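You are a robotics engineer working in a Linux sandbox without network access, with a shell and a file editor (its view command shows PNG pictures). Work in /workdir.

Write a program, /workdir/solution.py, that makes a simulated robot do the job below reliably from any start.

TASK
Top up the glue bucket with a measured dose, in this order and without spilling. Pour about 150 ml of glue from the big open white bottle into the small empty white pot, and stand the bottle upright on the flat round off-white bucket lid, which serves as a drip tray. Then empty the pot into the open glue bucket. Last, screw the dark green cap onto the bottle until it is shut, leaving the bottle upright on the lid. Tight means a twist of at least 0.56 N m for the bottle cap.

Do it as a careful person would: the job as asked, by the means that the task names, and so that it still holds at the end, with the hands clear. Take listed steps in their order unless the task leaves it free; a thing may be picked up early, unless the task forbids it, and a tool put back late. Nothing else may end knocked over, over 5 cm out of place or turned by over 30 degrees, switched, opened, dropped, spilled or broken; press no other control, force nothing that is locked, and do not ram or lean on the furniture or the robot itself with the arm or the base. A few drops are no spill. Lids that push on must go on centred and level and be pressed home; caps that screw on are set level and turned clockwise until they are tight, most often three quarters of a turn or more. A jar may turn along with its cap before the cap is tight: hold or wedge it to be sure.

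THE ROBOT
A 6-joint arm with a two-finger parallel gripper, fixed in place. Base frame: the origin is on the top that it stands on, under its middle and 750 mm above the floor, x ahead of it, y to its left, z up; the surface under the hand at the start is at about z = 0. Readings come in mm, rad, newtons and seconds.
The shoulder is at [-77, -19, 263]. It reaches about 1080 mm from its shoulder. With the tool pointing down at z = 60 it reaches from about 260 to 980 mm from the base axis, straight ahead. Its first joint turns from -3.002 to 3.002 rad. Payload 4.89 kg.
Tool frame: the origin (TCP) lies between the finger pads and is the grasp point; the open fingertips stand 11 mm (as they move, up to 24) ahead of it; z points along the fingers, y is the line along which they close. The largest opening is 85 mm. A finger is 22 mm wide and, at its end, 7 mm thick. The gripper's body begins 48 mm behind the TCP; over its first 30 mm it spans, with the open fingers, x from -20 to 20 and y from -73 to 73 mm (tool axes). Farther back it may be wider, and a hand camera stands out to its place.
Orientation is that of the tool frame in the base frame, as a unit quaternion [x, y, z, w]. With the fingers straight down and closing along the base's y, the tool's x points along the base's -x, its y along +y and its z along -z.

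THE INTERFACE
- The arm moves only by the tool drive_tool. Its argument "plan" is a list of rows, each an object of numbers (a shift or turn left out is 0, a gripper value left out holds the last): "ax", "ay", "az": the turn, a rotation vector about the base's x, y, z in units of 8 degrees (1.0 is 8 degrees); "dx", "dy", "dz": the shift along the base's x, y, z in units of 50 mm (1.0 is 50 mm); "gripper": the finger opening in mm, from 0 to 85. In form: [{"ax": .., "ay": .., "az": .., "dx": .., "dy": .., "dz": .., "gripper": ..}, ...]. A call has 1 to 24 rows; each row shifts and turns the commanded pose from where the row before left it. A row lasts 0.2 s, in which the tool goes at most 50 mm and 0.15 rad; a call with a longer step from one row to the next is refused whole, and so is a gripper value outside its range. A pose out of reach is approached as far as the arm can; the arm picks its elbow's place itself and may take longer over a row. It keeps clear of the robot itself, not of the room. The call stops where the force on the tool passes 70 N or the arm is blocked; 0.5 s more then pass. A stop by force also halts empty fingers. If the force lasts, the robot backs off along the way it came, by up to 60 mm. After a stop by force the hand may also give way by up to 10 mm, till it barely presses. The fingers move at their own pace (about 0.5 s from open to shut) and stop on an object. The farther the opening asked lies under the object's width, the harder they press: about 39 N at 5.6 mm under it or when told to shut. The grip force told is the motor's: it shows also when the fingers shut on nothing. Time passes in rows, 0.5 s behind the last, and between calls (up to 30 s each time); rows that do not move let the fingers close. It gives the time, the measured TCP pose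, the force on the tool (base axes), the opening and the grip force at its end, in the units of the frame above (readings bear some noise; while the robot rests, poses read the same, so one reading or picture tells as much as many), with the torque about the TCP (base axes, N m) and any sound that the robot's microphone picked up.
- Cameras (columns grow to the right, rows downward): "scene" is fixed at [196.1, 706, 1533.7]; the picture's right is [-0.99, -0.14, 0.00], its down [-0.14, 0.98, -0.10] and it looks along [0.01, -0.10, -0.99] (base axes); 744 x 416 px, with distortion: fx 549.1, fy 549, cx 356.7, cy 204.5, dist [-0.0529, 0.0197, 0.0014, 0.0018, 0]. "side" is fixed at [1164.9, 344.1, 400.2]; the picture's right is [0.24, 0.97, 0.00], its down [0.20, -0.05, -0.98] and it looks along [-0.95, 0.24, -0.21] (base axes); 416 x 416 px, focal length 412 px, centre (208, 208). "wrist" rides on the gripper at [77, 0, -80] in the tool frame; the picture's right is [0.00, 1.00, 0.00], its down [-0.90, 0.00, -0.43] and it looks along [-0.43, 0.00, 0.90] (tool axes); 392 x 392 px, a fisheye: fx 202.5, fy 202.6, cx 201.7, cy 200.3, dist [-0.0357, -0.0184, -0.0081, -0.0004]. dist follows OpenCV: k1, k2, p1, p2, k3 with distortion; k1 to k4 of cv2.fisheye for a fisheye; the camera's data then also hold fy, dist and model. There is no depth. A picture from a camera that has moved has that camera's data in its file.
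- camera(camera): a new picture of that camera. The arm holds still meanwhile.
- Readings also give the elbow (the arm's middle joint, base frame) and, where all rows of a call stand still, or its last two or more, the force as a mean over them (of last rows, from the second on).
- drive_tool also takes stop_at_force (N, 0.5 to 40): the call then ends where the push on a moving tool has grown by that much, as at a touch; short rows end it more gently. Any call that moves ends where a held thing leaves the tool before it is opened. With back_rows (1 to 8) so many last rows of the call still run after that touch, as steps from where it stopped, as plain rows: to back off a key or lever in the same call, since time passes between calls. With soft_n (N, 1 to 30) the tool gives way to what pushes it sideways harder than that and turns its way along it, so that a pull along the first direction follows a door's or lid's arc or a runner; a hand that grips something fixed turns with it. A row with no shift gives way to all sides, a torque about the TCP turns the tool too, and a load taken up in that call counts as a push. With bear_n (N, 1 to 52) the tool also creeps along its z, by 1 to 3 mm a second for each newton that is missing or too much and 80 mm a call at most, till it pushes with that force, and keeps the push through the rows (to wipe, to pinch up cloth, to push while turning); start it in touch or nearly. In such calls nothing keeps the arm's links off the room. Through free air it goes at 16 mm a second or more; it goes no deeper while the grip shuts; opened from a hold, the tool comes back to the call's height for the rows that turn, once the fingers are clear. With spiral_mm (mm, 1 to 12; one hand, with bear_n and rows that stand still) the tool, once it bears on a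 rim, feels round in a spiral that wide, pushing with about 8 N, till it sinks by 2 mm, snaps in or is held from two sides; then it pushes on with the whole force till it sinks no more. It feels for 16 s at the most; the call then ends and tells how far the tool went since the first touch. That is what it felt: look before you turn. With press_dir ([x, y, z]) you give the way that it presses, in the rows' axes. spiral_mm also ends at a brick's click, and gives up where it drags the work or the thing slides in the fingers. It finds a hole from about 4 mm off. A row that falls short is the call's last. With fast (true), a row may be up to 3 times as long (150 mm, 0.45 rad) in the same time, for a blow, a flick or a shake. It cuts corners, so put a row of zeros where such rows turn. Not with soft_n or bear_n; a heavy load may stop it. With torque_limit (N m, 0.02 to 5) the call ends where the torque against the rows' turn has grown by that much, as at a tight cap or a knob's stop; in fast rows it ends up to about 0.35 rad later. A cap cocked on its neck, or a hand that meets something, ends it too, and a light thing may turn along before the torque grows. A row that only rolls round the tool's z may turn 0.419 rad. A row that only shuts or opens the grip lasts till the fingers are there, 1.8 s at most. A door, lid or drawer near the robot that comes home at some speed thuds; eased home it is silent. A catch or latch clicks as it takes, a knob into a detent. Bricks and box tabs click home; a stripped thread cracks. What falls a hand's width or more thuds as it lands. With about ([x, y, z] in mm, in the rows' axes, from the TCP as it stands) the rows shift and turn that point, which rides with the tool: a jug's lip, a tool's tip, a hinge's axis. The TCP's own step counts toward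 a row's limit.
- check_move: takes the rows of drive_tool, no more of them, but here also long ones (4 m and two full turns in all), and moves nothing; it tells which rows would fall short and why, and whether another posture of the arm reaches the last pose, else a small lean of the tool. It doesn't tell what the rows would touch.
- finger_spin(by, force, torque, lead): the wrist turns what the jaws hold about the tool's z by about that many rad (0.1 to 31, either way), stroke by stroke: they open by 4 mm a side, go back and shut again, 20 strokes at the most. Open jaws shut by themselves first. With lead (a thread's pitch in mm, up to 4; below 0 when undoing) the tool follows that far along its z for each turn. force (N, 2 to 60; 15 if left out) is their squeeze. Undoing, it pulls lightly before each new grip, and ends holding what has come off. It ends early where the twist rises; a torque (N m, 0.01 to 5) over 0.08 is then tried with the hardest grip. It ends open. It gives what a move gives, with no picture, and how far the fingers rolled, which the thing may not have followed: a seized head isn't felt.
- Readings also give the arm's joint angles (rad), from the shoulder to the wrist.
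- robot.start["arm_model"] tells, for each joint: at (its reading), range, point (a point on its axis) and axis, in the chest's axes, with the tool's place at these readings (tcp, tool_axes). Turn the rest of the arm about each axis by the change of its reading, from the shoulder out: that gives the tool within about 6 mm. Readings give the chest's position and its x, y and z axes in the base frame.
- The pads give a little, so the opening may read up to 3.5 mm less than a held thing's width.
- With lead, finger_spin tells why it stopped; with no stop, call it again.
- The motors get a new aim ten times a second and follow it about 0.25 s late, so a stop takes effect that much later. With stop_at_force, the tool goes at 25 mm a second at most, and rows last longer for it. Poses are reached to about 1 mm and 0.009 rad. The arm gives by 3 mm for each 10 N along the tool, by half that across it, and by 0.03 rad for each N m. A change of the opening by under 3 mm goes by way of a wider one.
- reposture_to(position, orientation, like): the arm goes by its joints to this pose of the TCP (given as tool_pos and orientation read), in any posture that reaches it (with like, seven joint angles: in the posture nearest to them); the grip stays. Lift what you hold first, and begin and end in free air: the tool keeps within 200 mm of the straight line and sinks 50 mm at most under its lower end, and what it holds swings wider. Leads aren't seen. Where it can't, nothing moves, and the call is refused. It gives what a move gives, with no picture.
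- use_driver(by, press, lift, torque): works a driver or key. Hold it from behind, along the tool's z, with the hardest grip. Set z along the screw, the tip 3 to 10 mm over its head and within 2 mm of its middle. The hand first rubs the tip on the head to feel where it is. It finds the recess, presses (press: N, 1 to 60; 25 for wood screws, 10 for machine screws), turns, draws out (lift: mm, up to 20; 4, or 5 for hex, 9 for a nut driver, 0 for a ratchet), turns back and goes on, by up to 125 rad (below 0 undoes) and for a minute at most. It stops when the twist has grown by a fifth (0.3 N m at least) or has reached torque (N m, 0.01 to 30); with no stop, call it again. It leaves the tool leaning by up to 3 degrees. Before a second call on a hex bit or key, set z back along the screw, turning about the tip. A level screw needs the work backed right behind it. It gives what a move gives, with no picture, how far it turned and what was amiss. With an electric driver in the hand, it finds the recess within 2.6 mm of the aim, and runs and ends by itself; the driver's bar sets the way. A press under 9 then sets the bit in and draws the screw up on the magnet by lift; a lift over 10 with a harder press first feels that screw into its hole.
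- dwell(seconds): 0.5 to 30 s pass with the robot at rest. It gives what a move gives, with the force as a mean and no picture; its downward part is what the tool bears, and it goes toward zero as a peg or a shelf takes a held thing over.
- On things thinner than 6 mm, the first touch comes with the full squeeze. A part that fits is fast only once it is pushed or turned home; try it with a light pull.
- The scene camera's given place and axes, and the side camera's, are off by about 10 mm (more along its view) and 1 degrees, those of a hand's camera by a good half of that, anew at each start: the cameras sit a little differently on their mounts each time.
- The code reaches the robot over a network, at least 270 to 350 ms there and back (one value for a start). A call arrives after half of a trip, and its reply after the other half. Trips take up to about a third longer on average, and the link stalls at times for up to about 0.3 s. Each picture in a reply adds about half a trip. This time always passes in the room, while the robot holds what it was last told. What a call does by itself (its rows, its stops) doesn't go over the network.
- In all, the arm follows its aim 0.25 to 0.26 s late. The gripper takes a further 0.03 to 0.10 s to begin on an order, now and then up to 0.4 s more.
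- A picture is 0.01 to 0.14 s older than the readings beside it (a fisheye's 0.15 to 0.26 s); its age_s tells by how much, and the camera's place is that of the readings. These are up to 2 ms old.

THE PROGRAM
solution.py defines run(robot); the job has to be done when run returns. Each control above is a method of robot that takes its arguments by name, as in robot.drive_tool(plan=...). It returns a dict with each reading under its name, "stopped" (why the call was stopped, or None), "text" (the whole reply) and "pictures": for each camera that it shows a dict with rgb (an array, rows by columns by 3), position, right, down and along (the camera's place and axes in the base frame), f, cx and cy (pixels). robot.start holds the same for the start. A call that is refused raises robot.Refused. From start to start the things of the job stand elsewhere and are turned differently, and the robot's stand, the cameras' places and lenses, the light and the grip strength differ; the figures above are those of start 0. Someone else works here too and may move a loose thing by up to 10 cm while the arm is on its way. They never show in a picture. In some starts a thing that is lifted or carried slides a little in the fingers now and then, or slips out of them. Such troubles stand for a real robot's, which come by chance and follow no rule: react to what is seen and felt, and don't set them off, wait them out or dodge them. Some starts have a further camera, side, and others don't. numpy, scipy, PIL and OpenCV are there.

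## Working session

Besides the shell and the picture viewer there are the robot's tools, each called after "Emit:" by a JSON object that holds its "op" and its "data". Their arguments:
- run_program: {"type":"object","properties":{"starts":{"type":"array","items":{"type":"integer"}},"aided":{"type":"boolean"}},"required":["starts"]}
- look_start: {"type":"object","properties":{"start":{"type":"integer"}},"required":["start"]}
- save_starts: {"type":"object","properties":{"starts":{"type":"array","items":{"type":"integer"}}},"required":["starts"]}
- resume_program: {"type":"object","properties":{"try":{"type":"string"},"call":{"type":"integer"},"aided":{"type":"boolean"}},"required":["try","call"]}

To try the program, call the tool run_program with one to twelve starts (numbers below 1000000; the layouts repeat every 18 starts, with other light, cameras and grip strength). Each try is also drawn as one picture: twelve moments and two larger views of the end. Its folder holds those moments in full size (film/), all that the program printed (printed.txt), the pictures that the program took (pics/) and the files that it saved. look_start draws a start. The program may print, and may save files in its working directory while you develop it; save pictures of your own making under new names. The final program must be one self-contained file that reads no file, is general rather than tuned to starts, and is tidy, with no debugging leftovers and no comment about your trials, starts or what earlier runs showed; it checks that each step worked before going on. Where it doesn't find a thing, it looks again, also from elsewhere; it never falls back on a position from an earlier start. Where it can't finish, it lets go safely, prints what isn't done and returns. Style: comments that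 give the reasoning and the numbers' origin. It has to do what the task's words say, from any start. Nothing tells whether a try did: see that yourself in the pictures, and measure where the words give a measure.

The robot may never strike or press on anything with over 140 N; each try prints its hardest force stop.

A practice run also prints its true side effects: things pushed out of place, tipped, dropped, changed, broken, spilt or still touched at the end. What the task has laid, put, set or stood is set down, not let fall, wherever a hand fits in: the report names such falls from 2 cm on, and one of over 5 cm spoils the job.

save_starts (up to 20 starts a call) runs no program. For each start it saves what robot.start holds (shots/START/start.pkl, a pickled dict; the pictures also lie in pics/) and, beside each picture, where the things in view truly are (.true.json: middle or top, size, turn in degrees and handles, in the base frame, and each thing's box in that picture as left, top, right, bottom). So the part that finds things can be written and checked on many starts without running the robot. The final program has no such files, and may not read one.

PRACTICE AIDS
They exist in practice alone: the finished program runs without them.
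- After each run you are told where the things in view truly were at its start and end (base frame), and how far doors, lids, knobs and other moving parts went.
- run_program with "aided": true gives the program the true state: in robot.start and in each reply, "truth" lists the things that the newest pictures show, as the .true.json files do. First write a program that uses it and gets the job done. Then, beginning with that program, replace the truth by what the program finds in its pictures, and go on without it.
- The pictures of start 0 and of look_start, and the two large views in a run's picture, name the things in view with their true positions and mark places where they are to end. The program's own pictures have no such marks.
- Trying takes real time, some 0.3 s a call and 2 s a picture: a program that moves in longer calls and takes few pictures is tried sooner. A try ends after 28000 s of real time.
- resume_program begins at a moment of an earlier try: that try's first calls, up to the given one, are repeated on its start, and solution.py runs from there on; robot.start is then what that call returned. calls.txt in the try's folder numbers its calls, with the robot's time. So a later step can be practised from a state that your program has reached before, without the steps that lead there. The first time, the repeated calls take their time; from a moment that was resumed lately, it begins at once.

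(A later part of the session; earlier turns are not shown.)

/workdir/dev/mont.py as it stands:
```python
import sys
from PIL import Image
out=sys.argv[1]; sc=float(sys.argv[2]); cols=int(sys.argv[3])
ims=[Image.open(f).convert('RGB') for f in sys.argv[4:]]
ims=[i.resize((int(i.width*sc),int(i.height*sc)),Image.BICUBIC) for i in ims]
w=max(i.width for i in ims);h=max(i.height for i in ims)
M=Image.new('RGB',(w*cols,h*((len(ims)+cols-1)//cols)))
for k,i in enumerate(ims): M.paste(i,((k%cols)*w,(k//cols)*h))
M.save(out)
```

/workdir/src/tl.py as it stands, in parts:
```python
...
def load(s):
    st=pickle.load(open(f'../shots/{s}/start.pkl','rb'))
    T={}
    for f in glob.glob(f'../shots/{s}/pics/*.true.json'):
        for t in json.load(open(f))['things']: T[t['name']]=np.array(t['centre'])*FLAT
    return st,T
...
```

View /workdir/start0/pics/000_scene.png

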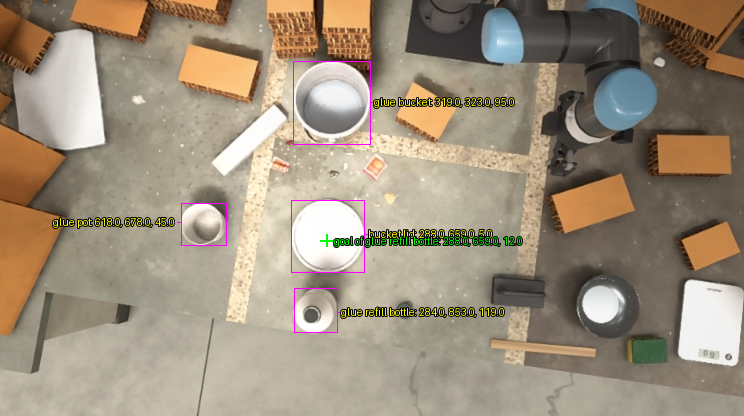

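```bash
cd /workdir/dev; cat lib0.py; for i in 8 9 10; do echo "--- e$i"; cat e$i.py; done
```

```text
import pickle, time
import numpy as np, cv2
from scipy.spatial.transform import Rotation as Rot

UP = np.array([0., 0., 1.])
def unit(v):
    v = np.asarray(v, float); return v / np.linalg.norm(v)
def rotv(v): return Rot.from_rotvec(np.asarray(v, float)).as_matrix()
def logr(R): return Rot.from_matrix(R).as_rotvec()
def frame(z, x):
    z = unit(z); x = unit(np.asarray(x, float) - z * np.dot(x, z))
    return np.column_stack([x, np.cross(z, x), z])
def heading(a): return np.array([np.cos(a), np.sin(a), 0.])

DEV_MODEL = {'at': [0.31241, -0.07854, 0.0, 1.48702, 1.40848, 1.5708, 0.31224], 'range': [[-2.96706, 2.96706], [-1.65806, 1.95477], [0.0, 0.0], [0.03491, 2.86234], [-1.15192, 4.76475], [-2.96706, 2.96706], [-3.05433, 3.05433]], 'point': [[60.0, 0.0, 0.0], [17.6, 131.3, 0.0], [17.6, 131.3, 0.0], [26.1, -3.6, 423.7], [394.2, 115.3, 487.1], [355.2, 236.1, 487.1], [450.4, 266.9, 387.1]], 'axis': [[0.0, 0.0, 1.0], [-0.3073, 0.9516, 0.0], [0.0, 0.0, 0.0], [-0.3073, 0.9516, 0.0], [0.3073, -0.9516, 0.0], [-0.9516, -0.3073, -0.0001], [0.0001, 0.0001, -1.0]], 'slides': [False, False, False, False, False, False, False], 'tcp': [450.4, 266.9, 245.1], 'tool_axes': [[-1.0, -0.0001, -0.0001], [-0.0001, 1.0, 0.0001], [0.0001, 0.0001, -1.0]]}
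class Kin:
    def __init__(s, start):
        m = start.get('arm_model', DEV_MODEL); c = np.array(start['chest position'])
        s.idx = [i for i, r in enumerate(m['range']) if r[1] > r[0]]
        s.at = np.array(m['at'])[s.idx]; s.rng = np.array(m['range'])[s.idx]
        s.pt = np.array(m['point'])[s.idx] + c
        s.ax = np.array([unit(m['axis'][i]) for i in s.idx])
        s.tcp = np.array(m['tcp']) + c
        s.R0 = Rot.from_matrix(np.array(m['tool_axes']).T).as_matrix()
    def fk(s, q):
        R = np.eye(3); t = np.zeros(3); P = []; A = []
        for p, a, d in zip(s.pt, s.ax, q - s.at):
            P.append(R @ p + t); A.append(R @ a)
            Q = cv2.Rodrigues(a * d)[0]
            t = R @ (p - Q @ p) + t; R = R @ Q
        return R @ s.tcp + t, R @ s.R0, np.array(P), np.array(A)
    def ik(s, p, R, q, n=60):
        q = np.array(q, float)
        for _ in range(n):
            p1, R1, P, A = s.fk(q)
            e = np.r_[(p - p1) / 300, cv2.Rodrigues(R @ R1.T)[0].ravel()]
            if np.abs(e).max() < 2e-4: return q
            J = np.vstack([np.cross(A, p1 - P).T / 300, A.T])
            d = J.T @ np.linalg.solve(J @ J.T + 1e-4 * np.eye(6), e)
            q += d * min(1, 0.4 / np.abs(d).max())
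        return None

class Arm:
    def __init__(s, robot):
        s.r = robot; s.kin = Kin(robot.start); s.n = 0; s.log = []
        s.take(robot.start); s.sync()
    def sync(s):
        s.cp, s.cR = s.p.copy(), s.R.copy()
    def take(s, o):
        s.o = o
        if 'tool_pos' in o:
            s.p = np.array(o['tool_pos'], float); s.R = Rot.from_quat(o['orientation']).as_matrix()
            s.q = np.array(o['joint angles'])[s.kin.idx]
        return o
    def where(s, name='refill'):
        t = s.r.dwell(seconds=0.5).get('truth') or []
        t = [x for x in t if name in x['name']] or [x for x in s.r.camera(camera='side')['truth'] if name in x['name']] or [x for x in s.r.camera(camera='scene')['truth'] if name in x['name']]
        return [(x['centre'], x.get('tilt')) for x in t]
    def brief(s, tag=''):
        o = s.o
        print(tag, 'p', o.get('tool_pos'), 'F', o.get('mean force', o.get('force')), 'T', o.get('ft_torque'), 'w', o.get('grip_width'), o.get('finger_force'))
    def show(s, tag=''):
        o = s.o
        print(tag, 't', o.get('time'), 'p', o.get('tool_pos'), 'F', o.get('force'), 'T', o.get('ft_torque'), 'w', o.get('grip_width'), o.get('finger_force'), 'q', np.round(s.q, 2), 'stop', o.get('stopped'), 'mean', o.get('mean force'), 'err', np.round(s.p - s.cp, 1), np.round(np.degrees(logr(s.R @ s.cR.T)), 1))
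    def rows(s, dp, dr, n, grip=None):
        a = np.asarray(dr) / n / np.radians(8); d = np.asarray(dp) / n / 50
        r = dict(ax=a[0], ay=a[1], az=a[2], dx=d[0], dy=d[1], dz=d[2])
        r = {k: float(v) for k, v in r.items()}
        if grip is not None: r['gripper'] = float(grip)
        return [dict(r) for _ in range(n)]
    def drive(s, rows, **kw):
        for i in range(0, len(rows), 24):
            s.take(s.r.drive_tool(plan=rows[i:i + 24], **kw))
            for r in rows[i:i + 24]:
                s.cp = s.cp + 50 * np.array([r.get(k, 0) for k in ('dx', 'dy', 'dz')])
                s.cR = rotv(np.radians(8) * np.array([r.get(k, 0) for k in ('ax', 'ay', 'az')])) @ s.cR
            if s.o['stopped']: print('STOP', s.o['stopped']); s.sync(); break
        return s.o
    def move(s, p=None, R=None, step=45., turn=0.14, grip=None, **kw):
        p = s.cp if p is None else np.asarray(p, float); R = s.cR if R is None else R
        dp = p - s.cp; dr = logr(R @ s.cR.T)
        n = int(max(1, np.ceil(np.linalg.norm(dp) / step), np.ceil(np.linalg.norm(dr) / turn)))
        return s.drive(s.rows(dp, dr, n, grip), **kw)
    def joints(s, q, **kw):
        """straight line in joint space, as rows"""
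        q0 = s.q; n = 1
        while True:
            T = [s.kin.fk(q0 + (q - q0) * k / n)[:2] for k in range(n + 1)]
            st = [(b[0] - a[0], logr(b[1] @ a[1].T)) for a, b in zip(T, T[1:])]
            m = max(max(np.linalg.norm(d) / 48, np.linalg.norm(r) / 0.145) for d, r in st)
            if m <= 1: break
            n = int(np.ceil(n * m))
        return s.drive([s.rows(d, r, 1)[0] for d, r in st], **kw)
    def repose(s, p, R, q):
        like = np.zeros(7); like[s.kin.idx] = q
        s.take(s.r.reposture_to(position=[float(x) for x in p], orientation=Rot.from_matrix(R).as_quat().tolist(), like=like.tolist())); s.sync()
    def grip(s, w):
        return s.drive([dict(gripper=float(w))])
    def pic(s, cam, name=None):
        o = s.r.camera(camera=cam)
        p = o['pictures'][cam]
        if name:
            pickle.dump(dict(p, tool_p=s.p, tool_R=s.R, truth=o.get('truth')), open(name + '.pkl', 'wb'))
        return p
    def dwell(s, t):
        return s.take(s.r.dwell(seconds=t))

def truth(o):
    t = o['truth']
    if isinstance(t, dict): t = t.get('things', t)
    return {x['name']: np.array(x['centre']) for x in t}

def rays(pic, uv):
    uv = np.asarray(uv, float).reshape(-1, 1, 2)
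    K = np.array([[pic['f'], 0, pic['cx']], [0, pic.get('fy', pic['f']), pic['cy']], [0, 0, 1.]])
    if pic.get('model') == 'fisheye': n = cv2.fisheye.undistortPoints(uv, K, np.array(pic['dist'], float))
    else: n = cv2.undistortPoints(uv, K, np.array(pic.get('dist', np.zeros(5)), float))
    n = n.reshape(-1, 2)
    return n[:, :1] * pic['right'] + n[:, 1:] * pic['down'] + pic['along']
def on_plane(pic, uv, z):
    d = rays(pic, uv); c = np.array(pic['position'])
    return c + d * ((z - c[2]) / d[:, 2])[:, None]
def project(pic, P):
    P = np.asarray(P, float).reshape(-1, 3) - pic['position']
    x, y, z = P @ pic['right'], P @ pic['down'], P @ pic['along']
    k = pic.get('dist', np.zeros(5))
    if pic.get('model') == 'fisheye':
        r = np.hypot(x, y) + 1e-9; t = np.arctan2(r, z); t2 = t * t
        g = t * (1 + t2 * (k[0] + t2 * (k[1] + t2 * (k[2] + t2 * k[3])))) / r
        x, y = x * g, y * g
    else:
        x, y = x / z, y / z; r2 = x * x + y * y
        g = 1 + r2 * (k[0] + r2 * (k[1] + r2 * k[4]))
        x, y = x * g + 2 * k[2] * x * y + k[3] * (r2 + 2 * x * x), y * g + k[2] * (r2 + 2 * y * y) + 2 * k[3] * x * y
    return np.column_stack([pic['f'] * x + pic['cx'], pic.get('fy', pic['f']) * y + pic['cy']])

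def tip(w): return np.sqrt(57.15 ** 2 - (w / 2 - 5.5) ** 2) - 32.7
def down(a):
    """tool down, camera on the side opposite to heading a"""
    return frame(-UP, -heading(a))
def azim(p): return np.arctan2(p[1], p[0] - 60)
def goto(A, p, R, **kw):
    q = A.kin.ik(np.asarray(p, float), R, A.q)
    assert q is not None, 'ik'
    A.joints(q, **kw); A.move(p, R)
def arc(A, pivot, axis, ang, step, **kw):
    n = int(np.ceil(abs(ang) / step)); Q = rotv(axis * ang / n); p = A.cp.copy(); rows = []
    for k in range(n):
        p1 = pivot + Q @ (p - pivot); rows += A.rows(p1 - p, axis * ang / n, 1); p = p1
    return A.drive(rows, **kw)
def seen(A, *names, cam='scene'):
    return [(x['name'][-8:], x['centre'], x.get('tilt')) for x in A.r.camera(camera=cam)['truth'] if any(n in x['name'] for n in names)]
def slant(a, beta):
    """tool along heading a, beta below level; camera behind/below"""
    return frame(np.cos(beta) * heading(a) - np.sin(beta) * UP, -np.sin(beta) * heading(a) - np.cos(beta) * UP)
def neck_tcp(b, R, z0=217.):
    return b + z0 * UP - 22.7 * R[:, 2] - 11 * R[:, 0]
def neck_deep(b, R, z0=220.5, s0=10.):
    return b + z0 * UP - s0 * R[:, 2] - 11 * R[:, 0]
def mforce(A, n=3):
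    A.drive([{} if False else dict(dx=0.)] * n); return np.array(A.o['mean force'])
def tipto(A, piv, ax, off, th, goal, big=4):
    F = np.array(A.o.get('mean force', A.o['force']))
    while abs(goal - th) > 1e-6:
        d = np.clip(goal - th, -big, big) if th >= 10 else np.clip(goal - th, -2, 2)
        neck = A.cp + A.cR @ off; er = unit(neck - piv)
        corr = er * np.clip((F @ er - np.interp(th, [0, 40, 70], [3, 3, -1])) * 0.15, -1, 1)
        Q = rotv(ax * np.radians(d)); p1 = piv + Q @ (A.cp + corr - piv)
        A.drive(A.rows(p1 - A.cp, ax * np.radians(d), 3) + [dict(dx=0.)] * 4); th += d
        F = np.array(A.o['mean force'])
        assert A.o['grip_width'] > 30
    return th
def pinch(c, h):
    z = -np.cos(0.1) * UP + np.sin(0.1) * heading(h)
    R = frame(z, heading(h + np.pi / 2)); return c - 53.5 * heading(h) + 88 * UP, R
def arcrows(A, p, pivot, axis, ang, n):
    Q = rotv(axis * ang / n); rows = []
    for k in range(n):
        p1 = pivot + Q @ (p - pivot); rows += A.rows(p1 - p, axis * ang / n, 1); p = p1
    return rows, p
--- e8
def run(robot):
    A = Arm(robot)
    T = truth(robot.start)
    b = T['glue refill bottle'] * [1, 1, 0]; pot = T['glue pot'] * [1, 1, 0]
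    blk = np.array([12, 315, 0.]); a = np.radians(175); u = heading(a)
    stand = blk - 15 * u
    dest = stand + u * (48 + 233 - 30 + 53)
    # pot
    v = -heading(azim(pot) + np.pi / 2); R = slant(azim(pot), np.radians(60))
    goto(A, [300, 550, 520], down(1.2))
    goto(A, pot + 53 * v + 250 * UP, R); A.move(pot + 53 * v + 140 * UP, grip=40); A.move(pot + 53 * v + 91 * UP, step=15); A.grip(0); A.brief('pot')
    A.move(pot + 53 * v + 130 * UP, step=10); A.dwell(5); A.brief('weigh pot'); A.pic('wrist', 'pot_held')
    A.move([350, 650, 180], R); R2 = slant(azim(dest), np.radians(60)); v2 = R2 @ R.T @ v
    A.move([-100, 600, 180], R2); A.move(dest + 53 * v2 + 180 * UP); A.move(dest + 53 * v2 + 100 * UP); A.move(dest + 53 * v2 + 80 * UP, step=2, stop_at_force=4); A.brief('pot down')
    A.grip(40); A.move(dest + 53 * v2 + 200 * UP); print(dest, seen(A, 'pot', 'refill', 'offcut', cam='wrist'))
    A.move(dest + 53 * v2 + 400 * UP, grip=85)
    # bottle
    be = np.radians(50); R = slant(azim(b), be); g = neck_tcp(b, R)
    goto(A, g + 120 * UP - 60 * heading(azim(b)), R); A.move(g - 50 * R[:, 2]); A.move(g, step=15); A.grip(0); A.brief('neck'); A.pic('wrist', 'neck')
    A.move(g + 35 * UP, step=8); A.dwell(5); A.brief('weigh')
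    R2 = slant(a, be); m = np.array([40, 470, 0.])
    A.move(neck_tcp(m, R2) + 35 * UP, R2, step=20, turn=0.08); A.move(neck_tcp(m, R2) + 80 * UP, step=15); A.move(neck_tcp(stand, R2) + 80 * UP, step=20); A.dwell(2); A.show('over')
    A.move(neck_tcp(stand, R2) + 50 * UP, step=2, stop_at_force=8); A.dwell(1); A.brief('down'); print(seen(A, 'refill', 'offcut', 'pot'))
    print(neck_tcp(stand, R2))
    A.pic('side', 's'); A.pic('wrist', 'w')
--- e9
def run(robot):
    A = Arm(robot)
    def chk(p, R, tag):
        o = robot.check_move(plan=A.rows(np.asarray(p) - A.cp, logr(R @ A.cR.T), 1)); print(tag, {k: v for k, v in o.items() if k not in ('text', 'truth')}, o['text'])
    chk([33, 313, 321], A.cR, 'a')
    chk([19, 283, 321], A.cR, 'a2')
    chk([19, 283, 321], down(1.7), 'b')
    chk([19, 283, 150], down(1.7), 'c')
    chk([19, 233, 321], down(1.7), 'd')
    chk([19, 283, 321], slant(3.6, 0.9), 'e')
    chk([590, 260, 321], slant(1.3, 0.9), 'f')
--- e10
def run(robot):
    A = Arm(robot)
    T = truth(robot.start)
    b = T['glue refill bottle'] * [1, 1, 0]; pot = T['glue pot'] * [1, 1, 0]
    goto(A, [600, 300, 450], down(0.6)); A.move([620, 280, 200], down(1.0))
    print([x for x in robot.camera(camera='wrist')['truth'] if 'strip' in x['name'] or 'ply' in x['name'] or (x['centre'][2] < 70 and 'pad' in x['name'])])
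    A.move([650, 400, 300], down(1.0))
    blk = np.array([620, 262, 0.]); a = np.radians(78); u = heading(a)
    dest = blk + u * (233 - 30 + 53)
    def pinch(c, h):
        z = -np.cos(0.1) * UP + np.sin(0.1) * heading(h)
        R = frame(z, heading(h + np.pi / 2)); return c - 53.5 * heading(h) + 88 * UP, R
    g, R = pinch(pot, azim(pot))
    goto(A, g - 100 * R[:, 2], R); A.move(g - 40 * R[:, 2], grip=36); A.move(g, step=15); A.grip(0); A.brief('pot')
    A.move(g + 45 * UP, step=10); A.dwell(5); A.brief('weigh pot'); print([x for x in robot.camera(camera='wrist')['truth'] if 'pot' in x['name']])
    g, R = pinch(dest, azim(dest))
    A.move(g + 45 * UP, R, step=30); A.move(g - 8 * UP, step=2, stop_at_force=3); A.brief('pot down'); print(g)
    A.grip(36); A.move(g - 100 * R[:, 2]); print(dest, seen(A, 'pot', cam='wrist'))
    A.move([500, 550, 400], down(1.), grip=85)
    be = np.radians(60); R = slant(azim(b), be); g = neck_tcp(b, R)
    goto(A, g + 80 * UP - 100 * heading(azim(b)), R); A.move(g - 50 * R[:, 2]); A.move(g, step=15); A.grip(0); A.brief('neck')
    A.move(g + 40 * UP, step=8); A.dwell(5); A.brief('weigh')
    R2 = slant(a, be); stand = blk - 48 * u
    A.move(neck_tcp(np.array([500, 470, 0.]), R2) + 40 * UP, R2, step=20, turn=0.08); A.move(A.cp + 40 * UP, step=15); A.move(neck_tcp(stand + 60 * u, R2) + 80 * UP, step=20); A.move(neck_tcp(stand, R2) + 80 * UP, step=20); A.dwell(2); A.show('over')
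    A.move(neck_tcp(stand, R2) + 50 * UP, step=2, stop_at_force=8); A.dwell(1); A.brief('down'); print(seen(A, 'refill', 'ply', 'pot', cam='wrist'))
    print(neck_tcp(stand, R2))
```

```bash
cd /workdir/dev; for i in 11 12 13 14; do echo "--- e$i"; cat e$i.py; done; cd ..; for s in 0 1 2 3 4 5 6 7 8 9 10 11 12 13 14 15 16 17; do python - <<EOF
import glob,json
T={}
for f in glob.glob('shots/$s/pics/*.true.json'):
    for t in json.load(open(f))['things']: T[t['name']]=[round(x) for x in t['centre'][:2]]
print($s,T)
EOF
done
```

```text
--- e11
def run(robot):
    A = Arm(robot)
    a = np.radians(78); u = heading(a)
    def pinch(c, h):
        z = -np.cos(0.1) * UP + np.sin(0.1) * heading(h)
        R = frame(z, heading(h + np.pi / 2)); return c - 53.5 * heading(h) + 88 * UP, R
    A.move(A.cp - 3 * UP, step=1); A.dwell(1); A.brief('lower'); A.grip(85)
    A.move(A.cp - 60 * A.cR[:, 2]); A.move(A.cp + 60 * UP)
    b = np.array([x for x in robot.camera(camera='wrist')['truth'] if 'refill' in x['name']][0]['centre']) * [1, 1, 0] + 60 * UP
    print(b)
    goto(A, [600, 500, 400], down(1.))
    pot = np.array([590, 634, 0.])
    dest = b * [1, 1, 0] + u * (48 + 233 - 30 + 53)
    g, R = pinch(pot, 1.9)
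    goto(A, g - 200 * R[:, 2], R); A.move(g - 40 * R[:, 2], grip=36); A.move(g, step=15); A.grip(0); A.brief('pot')
    A.move(g + 10 * UP, step=10); A.dwell(5); A.brief('weigh pot')
    g, R = pinch(dest, 1.9)
    A.move(g + 10 * UP, R, step=30); A.move(g - 8 * UP, step=2, stop_at_force=3); A.brief('pot down'); print(g)
    A.grip(36); A.move(g - 100 * R[:, 2]); print(dest, seen(A, 'pot', cam='wrist'))
    A.move(A.cp + 250 * UP, grip=85)
    be = np.radians(37); R = slant(a, be); g = neck_tcp(b, R)
    goto(A, g + 80 * UP - 50 * u, R); A.move(g - 40 * R[:, 2]); A.move(g, step=15); A.grip(0); A.show('neck')
    piv = b + 48 * u; ax = np.cross(UP, u); th = 0
    for t in (5, 15, 30, 45, 60, 70):
        arc(A, piv, ax, np.radians(t - th), np.radians(1.5)); th = t; A.dwell(1); A.show(str(t)); print(seen(A, 'refill', 'glue pot', cam='side'))
    print(A.o['text'])
--- e12
def run(robot):
    A = Arm(robot)
    a = np.radians(78); u = heading(a); b = np.array([609, 216, 60.])
    A.move(A.cp - 3 * UP, step=1); A.grip(85)
    be = np.radians(35); R = slant(a, be); g = neck_deep(b, R)
    A.move(g + 5 * UP, R); A.move(g); A.dwell(10); A.brief('zero'); A.grip(0)
    A.move(g + 10 * UP, step=3); A.dwell(10); A.brief('weigh'); A.move(g, step=2); A.dwell(1); A.brief('down')
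    piv = b + 45 * u; ax = np.cross(UP, u); off = R.T @ (b + 229 * UP - g)
    th = tipto(A, piv, ax, off, 0, 78)
    print(A.cp, seen(A, 'refill', cam='wrist'))
    while th < 88:
        Q = rotv(ax * np.radians(1)); p1 = piv + Q @ (A.cp - piv)
        A.drive(A.rows(p1 - A.cp, ax * np.radians(1), 3)); th += 1
        A.pic('wrist'); A.dwell(12)
        F = np.array(A.o['mean force']); neck = A.p + A.R @ off; er = unit(neck - piv); A.pic('wrist')
        print(th, A.o['time'], np.round([(neck - b) @ u, neck[2] - 60], 1), 'Ft %.2f Fr %.2f T %.2f' % (F @ np.cross(ax, er), F @ er, np.array(A.o['ft_torque']) @ ax), A.o['grip_width'])
--- e13
def run(robot):
    A = Arm(robot)
    T = truth(robot.start)
    b = T['glue refill bottle'] * [1, 1, 0]; pot = T['glue pot'] * [1, 1, 0]; bk = T['glue bucket'] * [1, 1, 0]
    a = np.radians(152); u = heading(a); dest = bk + u * (88 + 205)
    goto(A, bk + [20, 120, 330], down(1.4)); A.pic('wrist', 'bucket1'); A.move(bk + [20, 120, 260]); A.pic('wrist', 'bucket2'); A.move(bk + [0, 220, 330])
    g, R = pinch(pot, azim(pot))
    goto(A, g - 200 * R[:, 2], R); A.move(g - 40 * R[:, 2], grip=36); A.move(g, step=15); A.grip(0); A.brief('pot')
    A.move(g + 45 * UP, step=10)
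    for c in (np.array([300, 620, 0.]), np.array([80, 560, 0.]), dest):
        g, R = pinch(c, azim(c)); A.move(g + 45 * UP, R, step=30)
    A.move(g - 8 * UP, step=2, stop_at_force=3); A.brief('pot down')
    A.grip(36); A.move(g - 100 * R[:, 2]); print(dest, seen(A, 'pot', cam='wrist'))
    A.move([100, 520, 400], grip=85)
    be = np.radians(30); h = azim(b) + 0.6; R = slant(h, be); g = neck_deep(b, R, 220, 6)
    goto(A, g + 100 * UP - 100 * heading(h), R); A.move(g - 50 * R[:, 2]); A.dwell(8); A.brief('zero'); A.move(g, step=15); A.grip(0); A.brief('neck')
    A.move(g + 20 * UP, step=8); A.dwell(8); A.brief('weigh'); A.pic('wrist', 'held0')
    R2 = slant(a, be)
    A.move(neck_deep(bk + [0, 220, 20], R2, 220, 6), R2, step=20, turn=0.08); A.brief('near')
    A.move(A.cp + 190 * UP, step=20); A.brief('up')
    A.move(neck_deep(bk + 15 * u + 210 * UP, R2, 220, 6), step=20); A.move(A.cp - 70 * UP, step=15); A.dwell(8); A.show('in'); A.pic('wrist', 'held1')
    print(seen(A, 'refill', 'glue b', cam='wrist'), A.cp)
--- e14
def run(robot):
    A = Arm(robot)
    bk = np.array([319, 323, 0.]); a = np.radians(152); u = heading(a); ax = np.cross(UP, u); D = np.radians
    R = slant(a, D(30)); g = neck_deep(bk + 37 * u + 140 * UP, R, 220, 6); piv = bk + 87 * u + 190 * UP
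    W = 11.46
    for peak, slow in PLAN:
        A.move(g, R, step=5)
        if slow:
            arc(A, piv, ax, D(80), D(3.6))
            for k in range(80, peak): arc(A, piv, ax, D(1), D(0.34)); A.dwell(5)
        else: arc(A, piv, ax, D(peak), D(3.7)); A.pic('wrist'); A.dwell(1); A.pic('wrist'); A.dwell(12)
        z = A.p[2]; s = seen(A, 'refill', cam='wrist')
        arc(A, piv, ax, -D(peak), D(3.7)); A.move(A.cp - 20 * u, step=5); A.dwell(1); A.dwell(20); w = -A.o['mean force'][2]
        print(peak, slow, 'z %.1f W %.2f dW %.2f' % (z, w, W - w), A.o['grip_width'], s, seen(A, 'refill', cam='wrist')); W = w
0 {'glue refill bottle': [284, 853], 'glue pot': [618, 678], 'bucket lid': [288, 659], 'glue bucket': [319, 323]}
1 {'glue refill bottle': [697, -521], 'glue pot': [342, -411], 'bucket lid': [495, -240], 'glue bucket': [713, -38]}
2 {'glue refill bottle': [137, 880], 'glue pot': [390, 830], 'bucket lid': [280, 620], 'glue bucket': [269, 323], 'honeycomb pad': [457, -111]}
3 {'glue refill bottle': [198, 786], 'glue pot': [441, 861], 'bucket lid': [280, 620], 'glue bucket': [269, 323], 'honeycomb pad': [405, 75]}
4 {'glue refill bottle': [223, 821], 'glue pot': [485, 673], 'bucket lid': [280, 620], 'glue bucket': [269, 323], 'honeycomb pad': [403, 73], 'bucket handle': [322, 330]}
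5 {'glue refill bottle': [35, 656], 'glue pot': [544, 859], 'bucket lid': [215, 853], 'glue bucket': [269, 323], 'honeycomb pad': [256, 96]}
6 {'glue refill bottle': [118, 893], 'glue pot': [454, 875], 'bucket lid': [280, 620], 'glue bucket': [269, 323]}
7 {'glue refill bottle': [103, 824], 'glue pot': [553, 797], 'bucket lid': [291, 562], 'glue bucket': [269, 273]}
8 {'glue refill bottle': [207, 856], 'glue pot': [478, 667], 'bucket lid': [280, 620], 'glue bucket': [269, 323]}
9 {'glue refill bottle': [277, 831], 'glue pot': [550, 737], 'bucket lid': [280, 620], 'glue bucket': [269, 323]}
10 {'glue refill bottle': [161, 820], 'glue pot': [540, 861], 'bucket lid': [330, 620], 'glue bucket': [319, 323], 'honeycomb pad': [507, -111]}
11 {'glue refill bottle': [141, 842], 'glue pot': [550, 692], 'bucket lid': [280, 620], 'glue bucket': [269, 323], 'honeycomb pad': [405, 75]}
12 {'glue refill bottle': [285, 874], 'glue pot': [696, 762], 'bucket lid': [330, 620], 'glue bucket': [319, 323], 'honeycomb pad': [454, 77]}
13 {'glue refill bottle': [209, 824], 'glue pot': [604, 793], 'bucket lid': [398, 642], 'glue bucket': [269, 323]}
14 {'glue refill bottle': [37, 650], 'glue pot': [593, 655], 'bucket lid': [238, 732], 'glue bucket': [269, 273], 'honeycomb pad': [256, 49], 'bucket handle': [322, 280]}
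15 {'glue refill bottle': [72, 680], 'glue pot': [473, 742], 'bucket lid': [280, 620], 'glue bucket': [269, 323]}
16 {'glue refill bottle': [707, 140], 'glue pot': [559, -57], 'bucket lid': [520, 180], 'glue bucket': [531, 477]}
17 {'glue refill bottle': [158, 854], 'glue pot': [507, 867], 'bucket lid': [251, 619], 'glue bucket': [269, 323]}
```

```bash
cd /workdir; cat dev/e15.py; ls runs/021_start0 runs/021_start0/pics runs/022_start0/pics runs/023_start0/pics| head -80; grep -n "def slant" -A3 runs/02[1-5]*/*.py | head -30
```

```text
import re
def run(robot):
    A = Arm(robot)
    def rows_q(qs, p0, R0):
        out = []
        for q in qs:
            p, R = A.kin.fk(np.array(q))[:2]; out += A.rows(p - p0, logr(R @ R0.T), 1); p0, R0 = p, R
        return out
    p0, R0 = A.kin.fk(A.q)[:2]
    for q1 in (-0.2, 0.1, 0.3, 0.45, 0.6, 0.8, 1.0, 1.2, 1.4, 1.6, 1.9):
        q2s = np.arange(-0.14, -0.75, -0.03)
        qs = [[(q1 + A.q[0]) / 2, 0, 1.6, 1.6, 1.57, 0], [q1, 0, 1.6, 1.6, 1.57, 0]] + [[q1, q2, 1.6 - q2, 1.6, 1.57, 0] for q2 in q2s]
        o = robot.check_move(plan=rows_q(qs, p0, R0))
        print(q1, str(o.get('would fall short'))[:150])
runs/021_start0:
bucket1.pkl
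bucket2.pkl
calls.txt
film
film.png
held0.pkl
held1.pkl
pics
printed.txt
solution.py

runs/021_start0/pics:
000_scene.json
000_scene.png
000_side.json
000_side.png
000_wrist.json
000_wrist.png
003_wrist.json
003_wrist.png
006_wrist.json
006_wrist.png
024_wrist.json
024_wrist.png
039_wrist.json
039_wrist.png
047_wrist.json
047_wrist.png
048_wrist.json
048_wrist.png

runs/022_start0/pics:
049_wrist.json
049_wrist.png
055_wrist.json
055_wrist.png
059_wrist.json
059_wrist.png
063_wrist.json
063_wrist.png
067_wrist.json
067_wrist.png
071_wrist.json
071_wrist.png
074_wrist.json
074_wrist.png
078_wrist.json
078_wrist.png
086_wrist.json
086_wrist.png

runs/023_start0/pics:
050_wrist.json
050_wrist.png
058_wrist.json
058_wrist.png
064_wrist.json
064_wrist.png
071_wrist.json
071_wrist.png
077_wrist.json
077_wrist.png
084_wrist.json
084_wrist.png
090_wrist.json
090_wrist.png
097_wrist.json
097_wrist.png
102_wrist.json
102_wrist.png
109_wrist.json
109_wrist.png
114_wrist.json
114_wrist.png
121_wrist.json
121_wrist.png
126_wrist.json
126_wrist.png
132_wrist.json
runs/021_start0/solution.py:153:def slant(a, beta):
runs/021_start0/solution.py-154-    """tool along heading a, beta below level; camera behind/below"""
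runs/021_start0/solution.py-155-    return frame(np.cos(beta) * heading(a) - np.sin(beta) * UP, -np.sin(beta) * heading(a) - np.cos(beta) * UP)
runs/021_start0/solution.py-156-def neck_tcp(b, R, z0=217.):
--
runs/022_start0/solution.py:153:def slant(a, beta):
runs/022_start0/solution.py-154-    """tool along heading a, beta below level; camera behind/below"""
runs/022_start0/solution.py-155-    return frame(np.cos(beta) * heading(a) - np.sin(beta) * UP, -np.sin(beta) * heading(a) - np.cos(beta) * UP)
runs/022_start0/solution.py-156-def neck_tcp(b, R, z0=217.):
--
runs/023_start0/solution.py:153:def slant(a, beta):
runs/023_start0/solution.py-154-    """tool along heading a, beta below level; camera behind/below"""
runs/023_start0/solution.py-155-    return frame(np.cos(beta) * heading(a) - np.sin(beta) * UP, -np.sin(beta) * heading(a) - np.cos(beta) * UP)
runs/023_start0/solution.py-156-def neck_tcp(b, R, z0=217.):
--
runs/024_start0/solution.py:153:def slant(a, beta):
runs/024_start0/solution.py-154-    """tool along heading a, beta below level; camera behind/below"""
runs/024_start0/solution.py-155-    return frame(np.cos(beta) * heading(a) - np.sin(beta) * UP, -np.sin(beta) * heading(a) - np.cos(beta) * UP)
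runs/024_start0/solution.py-156-def neck_tcp(b, R, z0=217.):
--
runs/025_start0/solution.py:153:def slant(a, beta):
runs/025_start0/solution.py-154-    """tool along heading a, beta below level; camera behind/below"""
runs/025_start0/solution.py-155-    return frame(np.cos(beta) * heading(a) - np.sin(beta) * UP, -np.sin(beta) * heading(a) - np.cos(beta) * UP)
runs/025_start0/solution.py-156-def neck_tcp(b, R, z0=217.):
```

```bash
cd /workdir; python dev/mont.py /tmp/m.png 1 3 runs/021_start0/pics/039_wrist.png runs/021_start0/pics/047_wrist.png runs/022_start0/pics/055_wrist.png; cat runs/021_start0/pics/039_wrist.json; echo; sed -n '/^def run/,$p' runs/023_start0/solution.py; cat runs/023_start0/printed.txt | head -30
```

```text
{"position": [319.9, 751.6, 225.6], "right": [-0.9401, -0.3408, -0.0031], "down": [-0.0294, 0.072, 0.9969], "along": [-0.3396, 0.9374, -0.0777], "f": 202.5, "cx": 201.7, "cy": 200.3, "fy": 202.6, "dist": [-0.0357, -0.0184, -0.0081, -0.0004], "model": "fisheye", "age_s": 0.22}
def run(robot):
    A = Arm(robot)
    bk = np.array([319, 323, 0.]); a = np.radians(152); u = heading(a); ax = np.cross(UP, u); D = np.radians
    R = slant(a, D(30)); g = neck_deep(bk + 37 * u + 140 * UP, R, 220, 6); piv = bk + 87 * u + 190 * UP
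    W = 11.46
    for peak, hold in ((88, 10), (90, 5), (90.5, 3), (91, 3), (91.5, 3), (92, 3), (94, 1), (94, 3)):
        A.move(g, R, step=5)
        arc(A, piv, ax, D(86), D(3.6)); A.dwell(1)
        r1, p = arcrows(A, A.cp, piv, ax, D(peak - 86), 1); r2, p = arcrows(A, p, piv, ax, -D(peak - 86), 1)
        z = A.p[2]
        A.drive(r1 + [dict(dx=0.)] * hold + r2); A.dwell(1); s = seen(A, 'refill', cam='wrist')
        arc(A, piv, ax, -D(86), D(3.6)); A.move(A.cp - 15 * u, step=5); A.dwell(10); w = -A.o['mean force'][2]
        print(peak, hold, 'z86 %.1f W %.2f dW %.2f' % (z, w, W - w), A.o['grip_width'], s, seen(A, 'refill', cam='wrist')); W = w
88 10 z86 255.9 W 9.78 dW 1.68 37.3 [('l bottle', [187.0, 392.0, 245.0], 85)] [('l bottle', [300.0, 332.0, 255.0], 1)]
90 5 z86 255.5 W 9.11 dW 0.67 36.2 [('l bottle', [188.0, 391.0, 244.0], 85)] [('l bottle', [299.0, 333.0, 253.0], 0)]
90.5 3 z86 255.3 W 9.05 dW 0.06 36.2 [('l bottle', [188.0, 392.0, 243.0], 85)] [('l bottle', [298.0, 333.0, 252.0], 0)]
91 3 z86 255.6 W 9.17 dW -0.12 36.2 [('l bottle', [188.0, 391.0, 244.0], 85)] [('l bottle', [299.0, 332.0, 252.0], 0)]
91.5 3 z86 254.3 W 8.63 dW 0.54 36.2 [('l bottle', [189.0, 391.0, 244.0], 84)] [('l bottle', [298.0, 332.0, 252.0], 0)]
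92 3 z86 254.8 W 8.20 dW 0.43 36.2 [('l bottle', [191.0, 390.0, 243.0], 85)] [('l bottle', [298.0, 333.0, 253.0], 0)]
94 1 z86 255.6 W 7.53 dW 0.67 36.2 [('l bottle', [190.0, 389.0, 243.0], 85)] [('l bottle', [299.0, 333.0, 251.0], 0)]
94 3 z86 254.9 W 6.96 dW 0.57 36.2 [('l bottle', [192.0, 389.0, 243.0], 85)] [('l bottle', [298.0, 332.0, 252.0], 0)]
```

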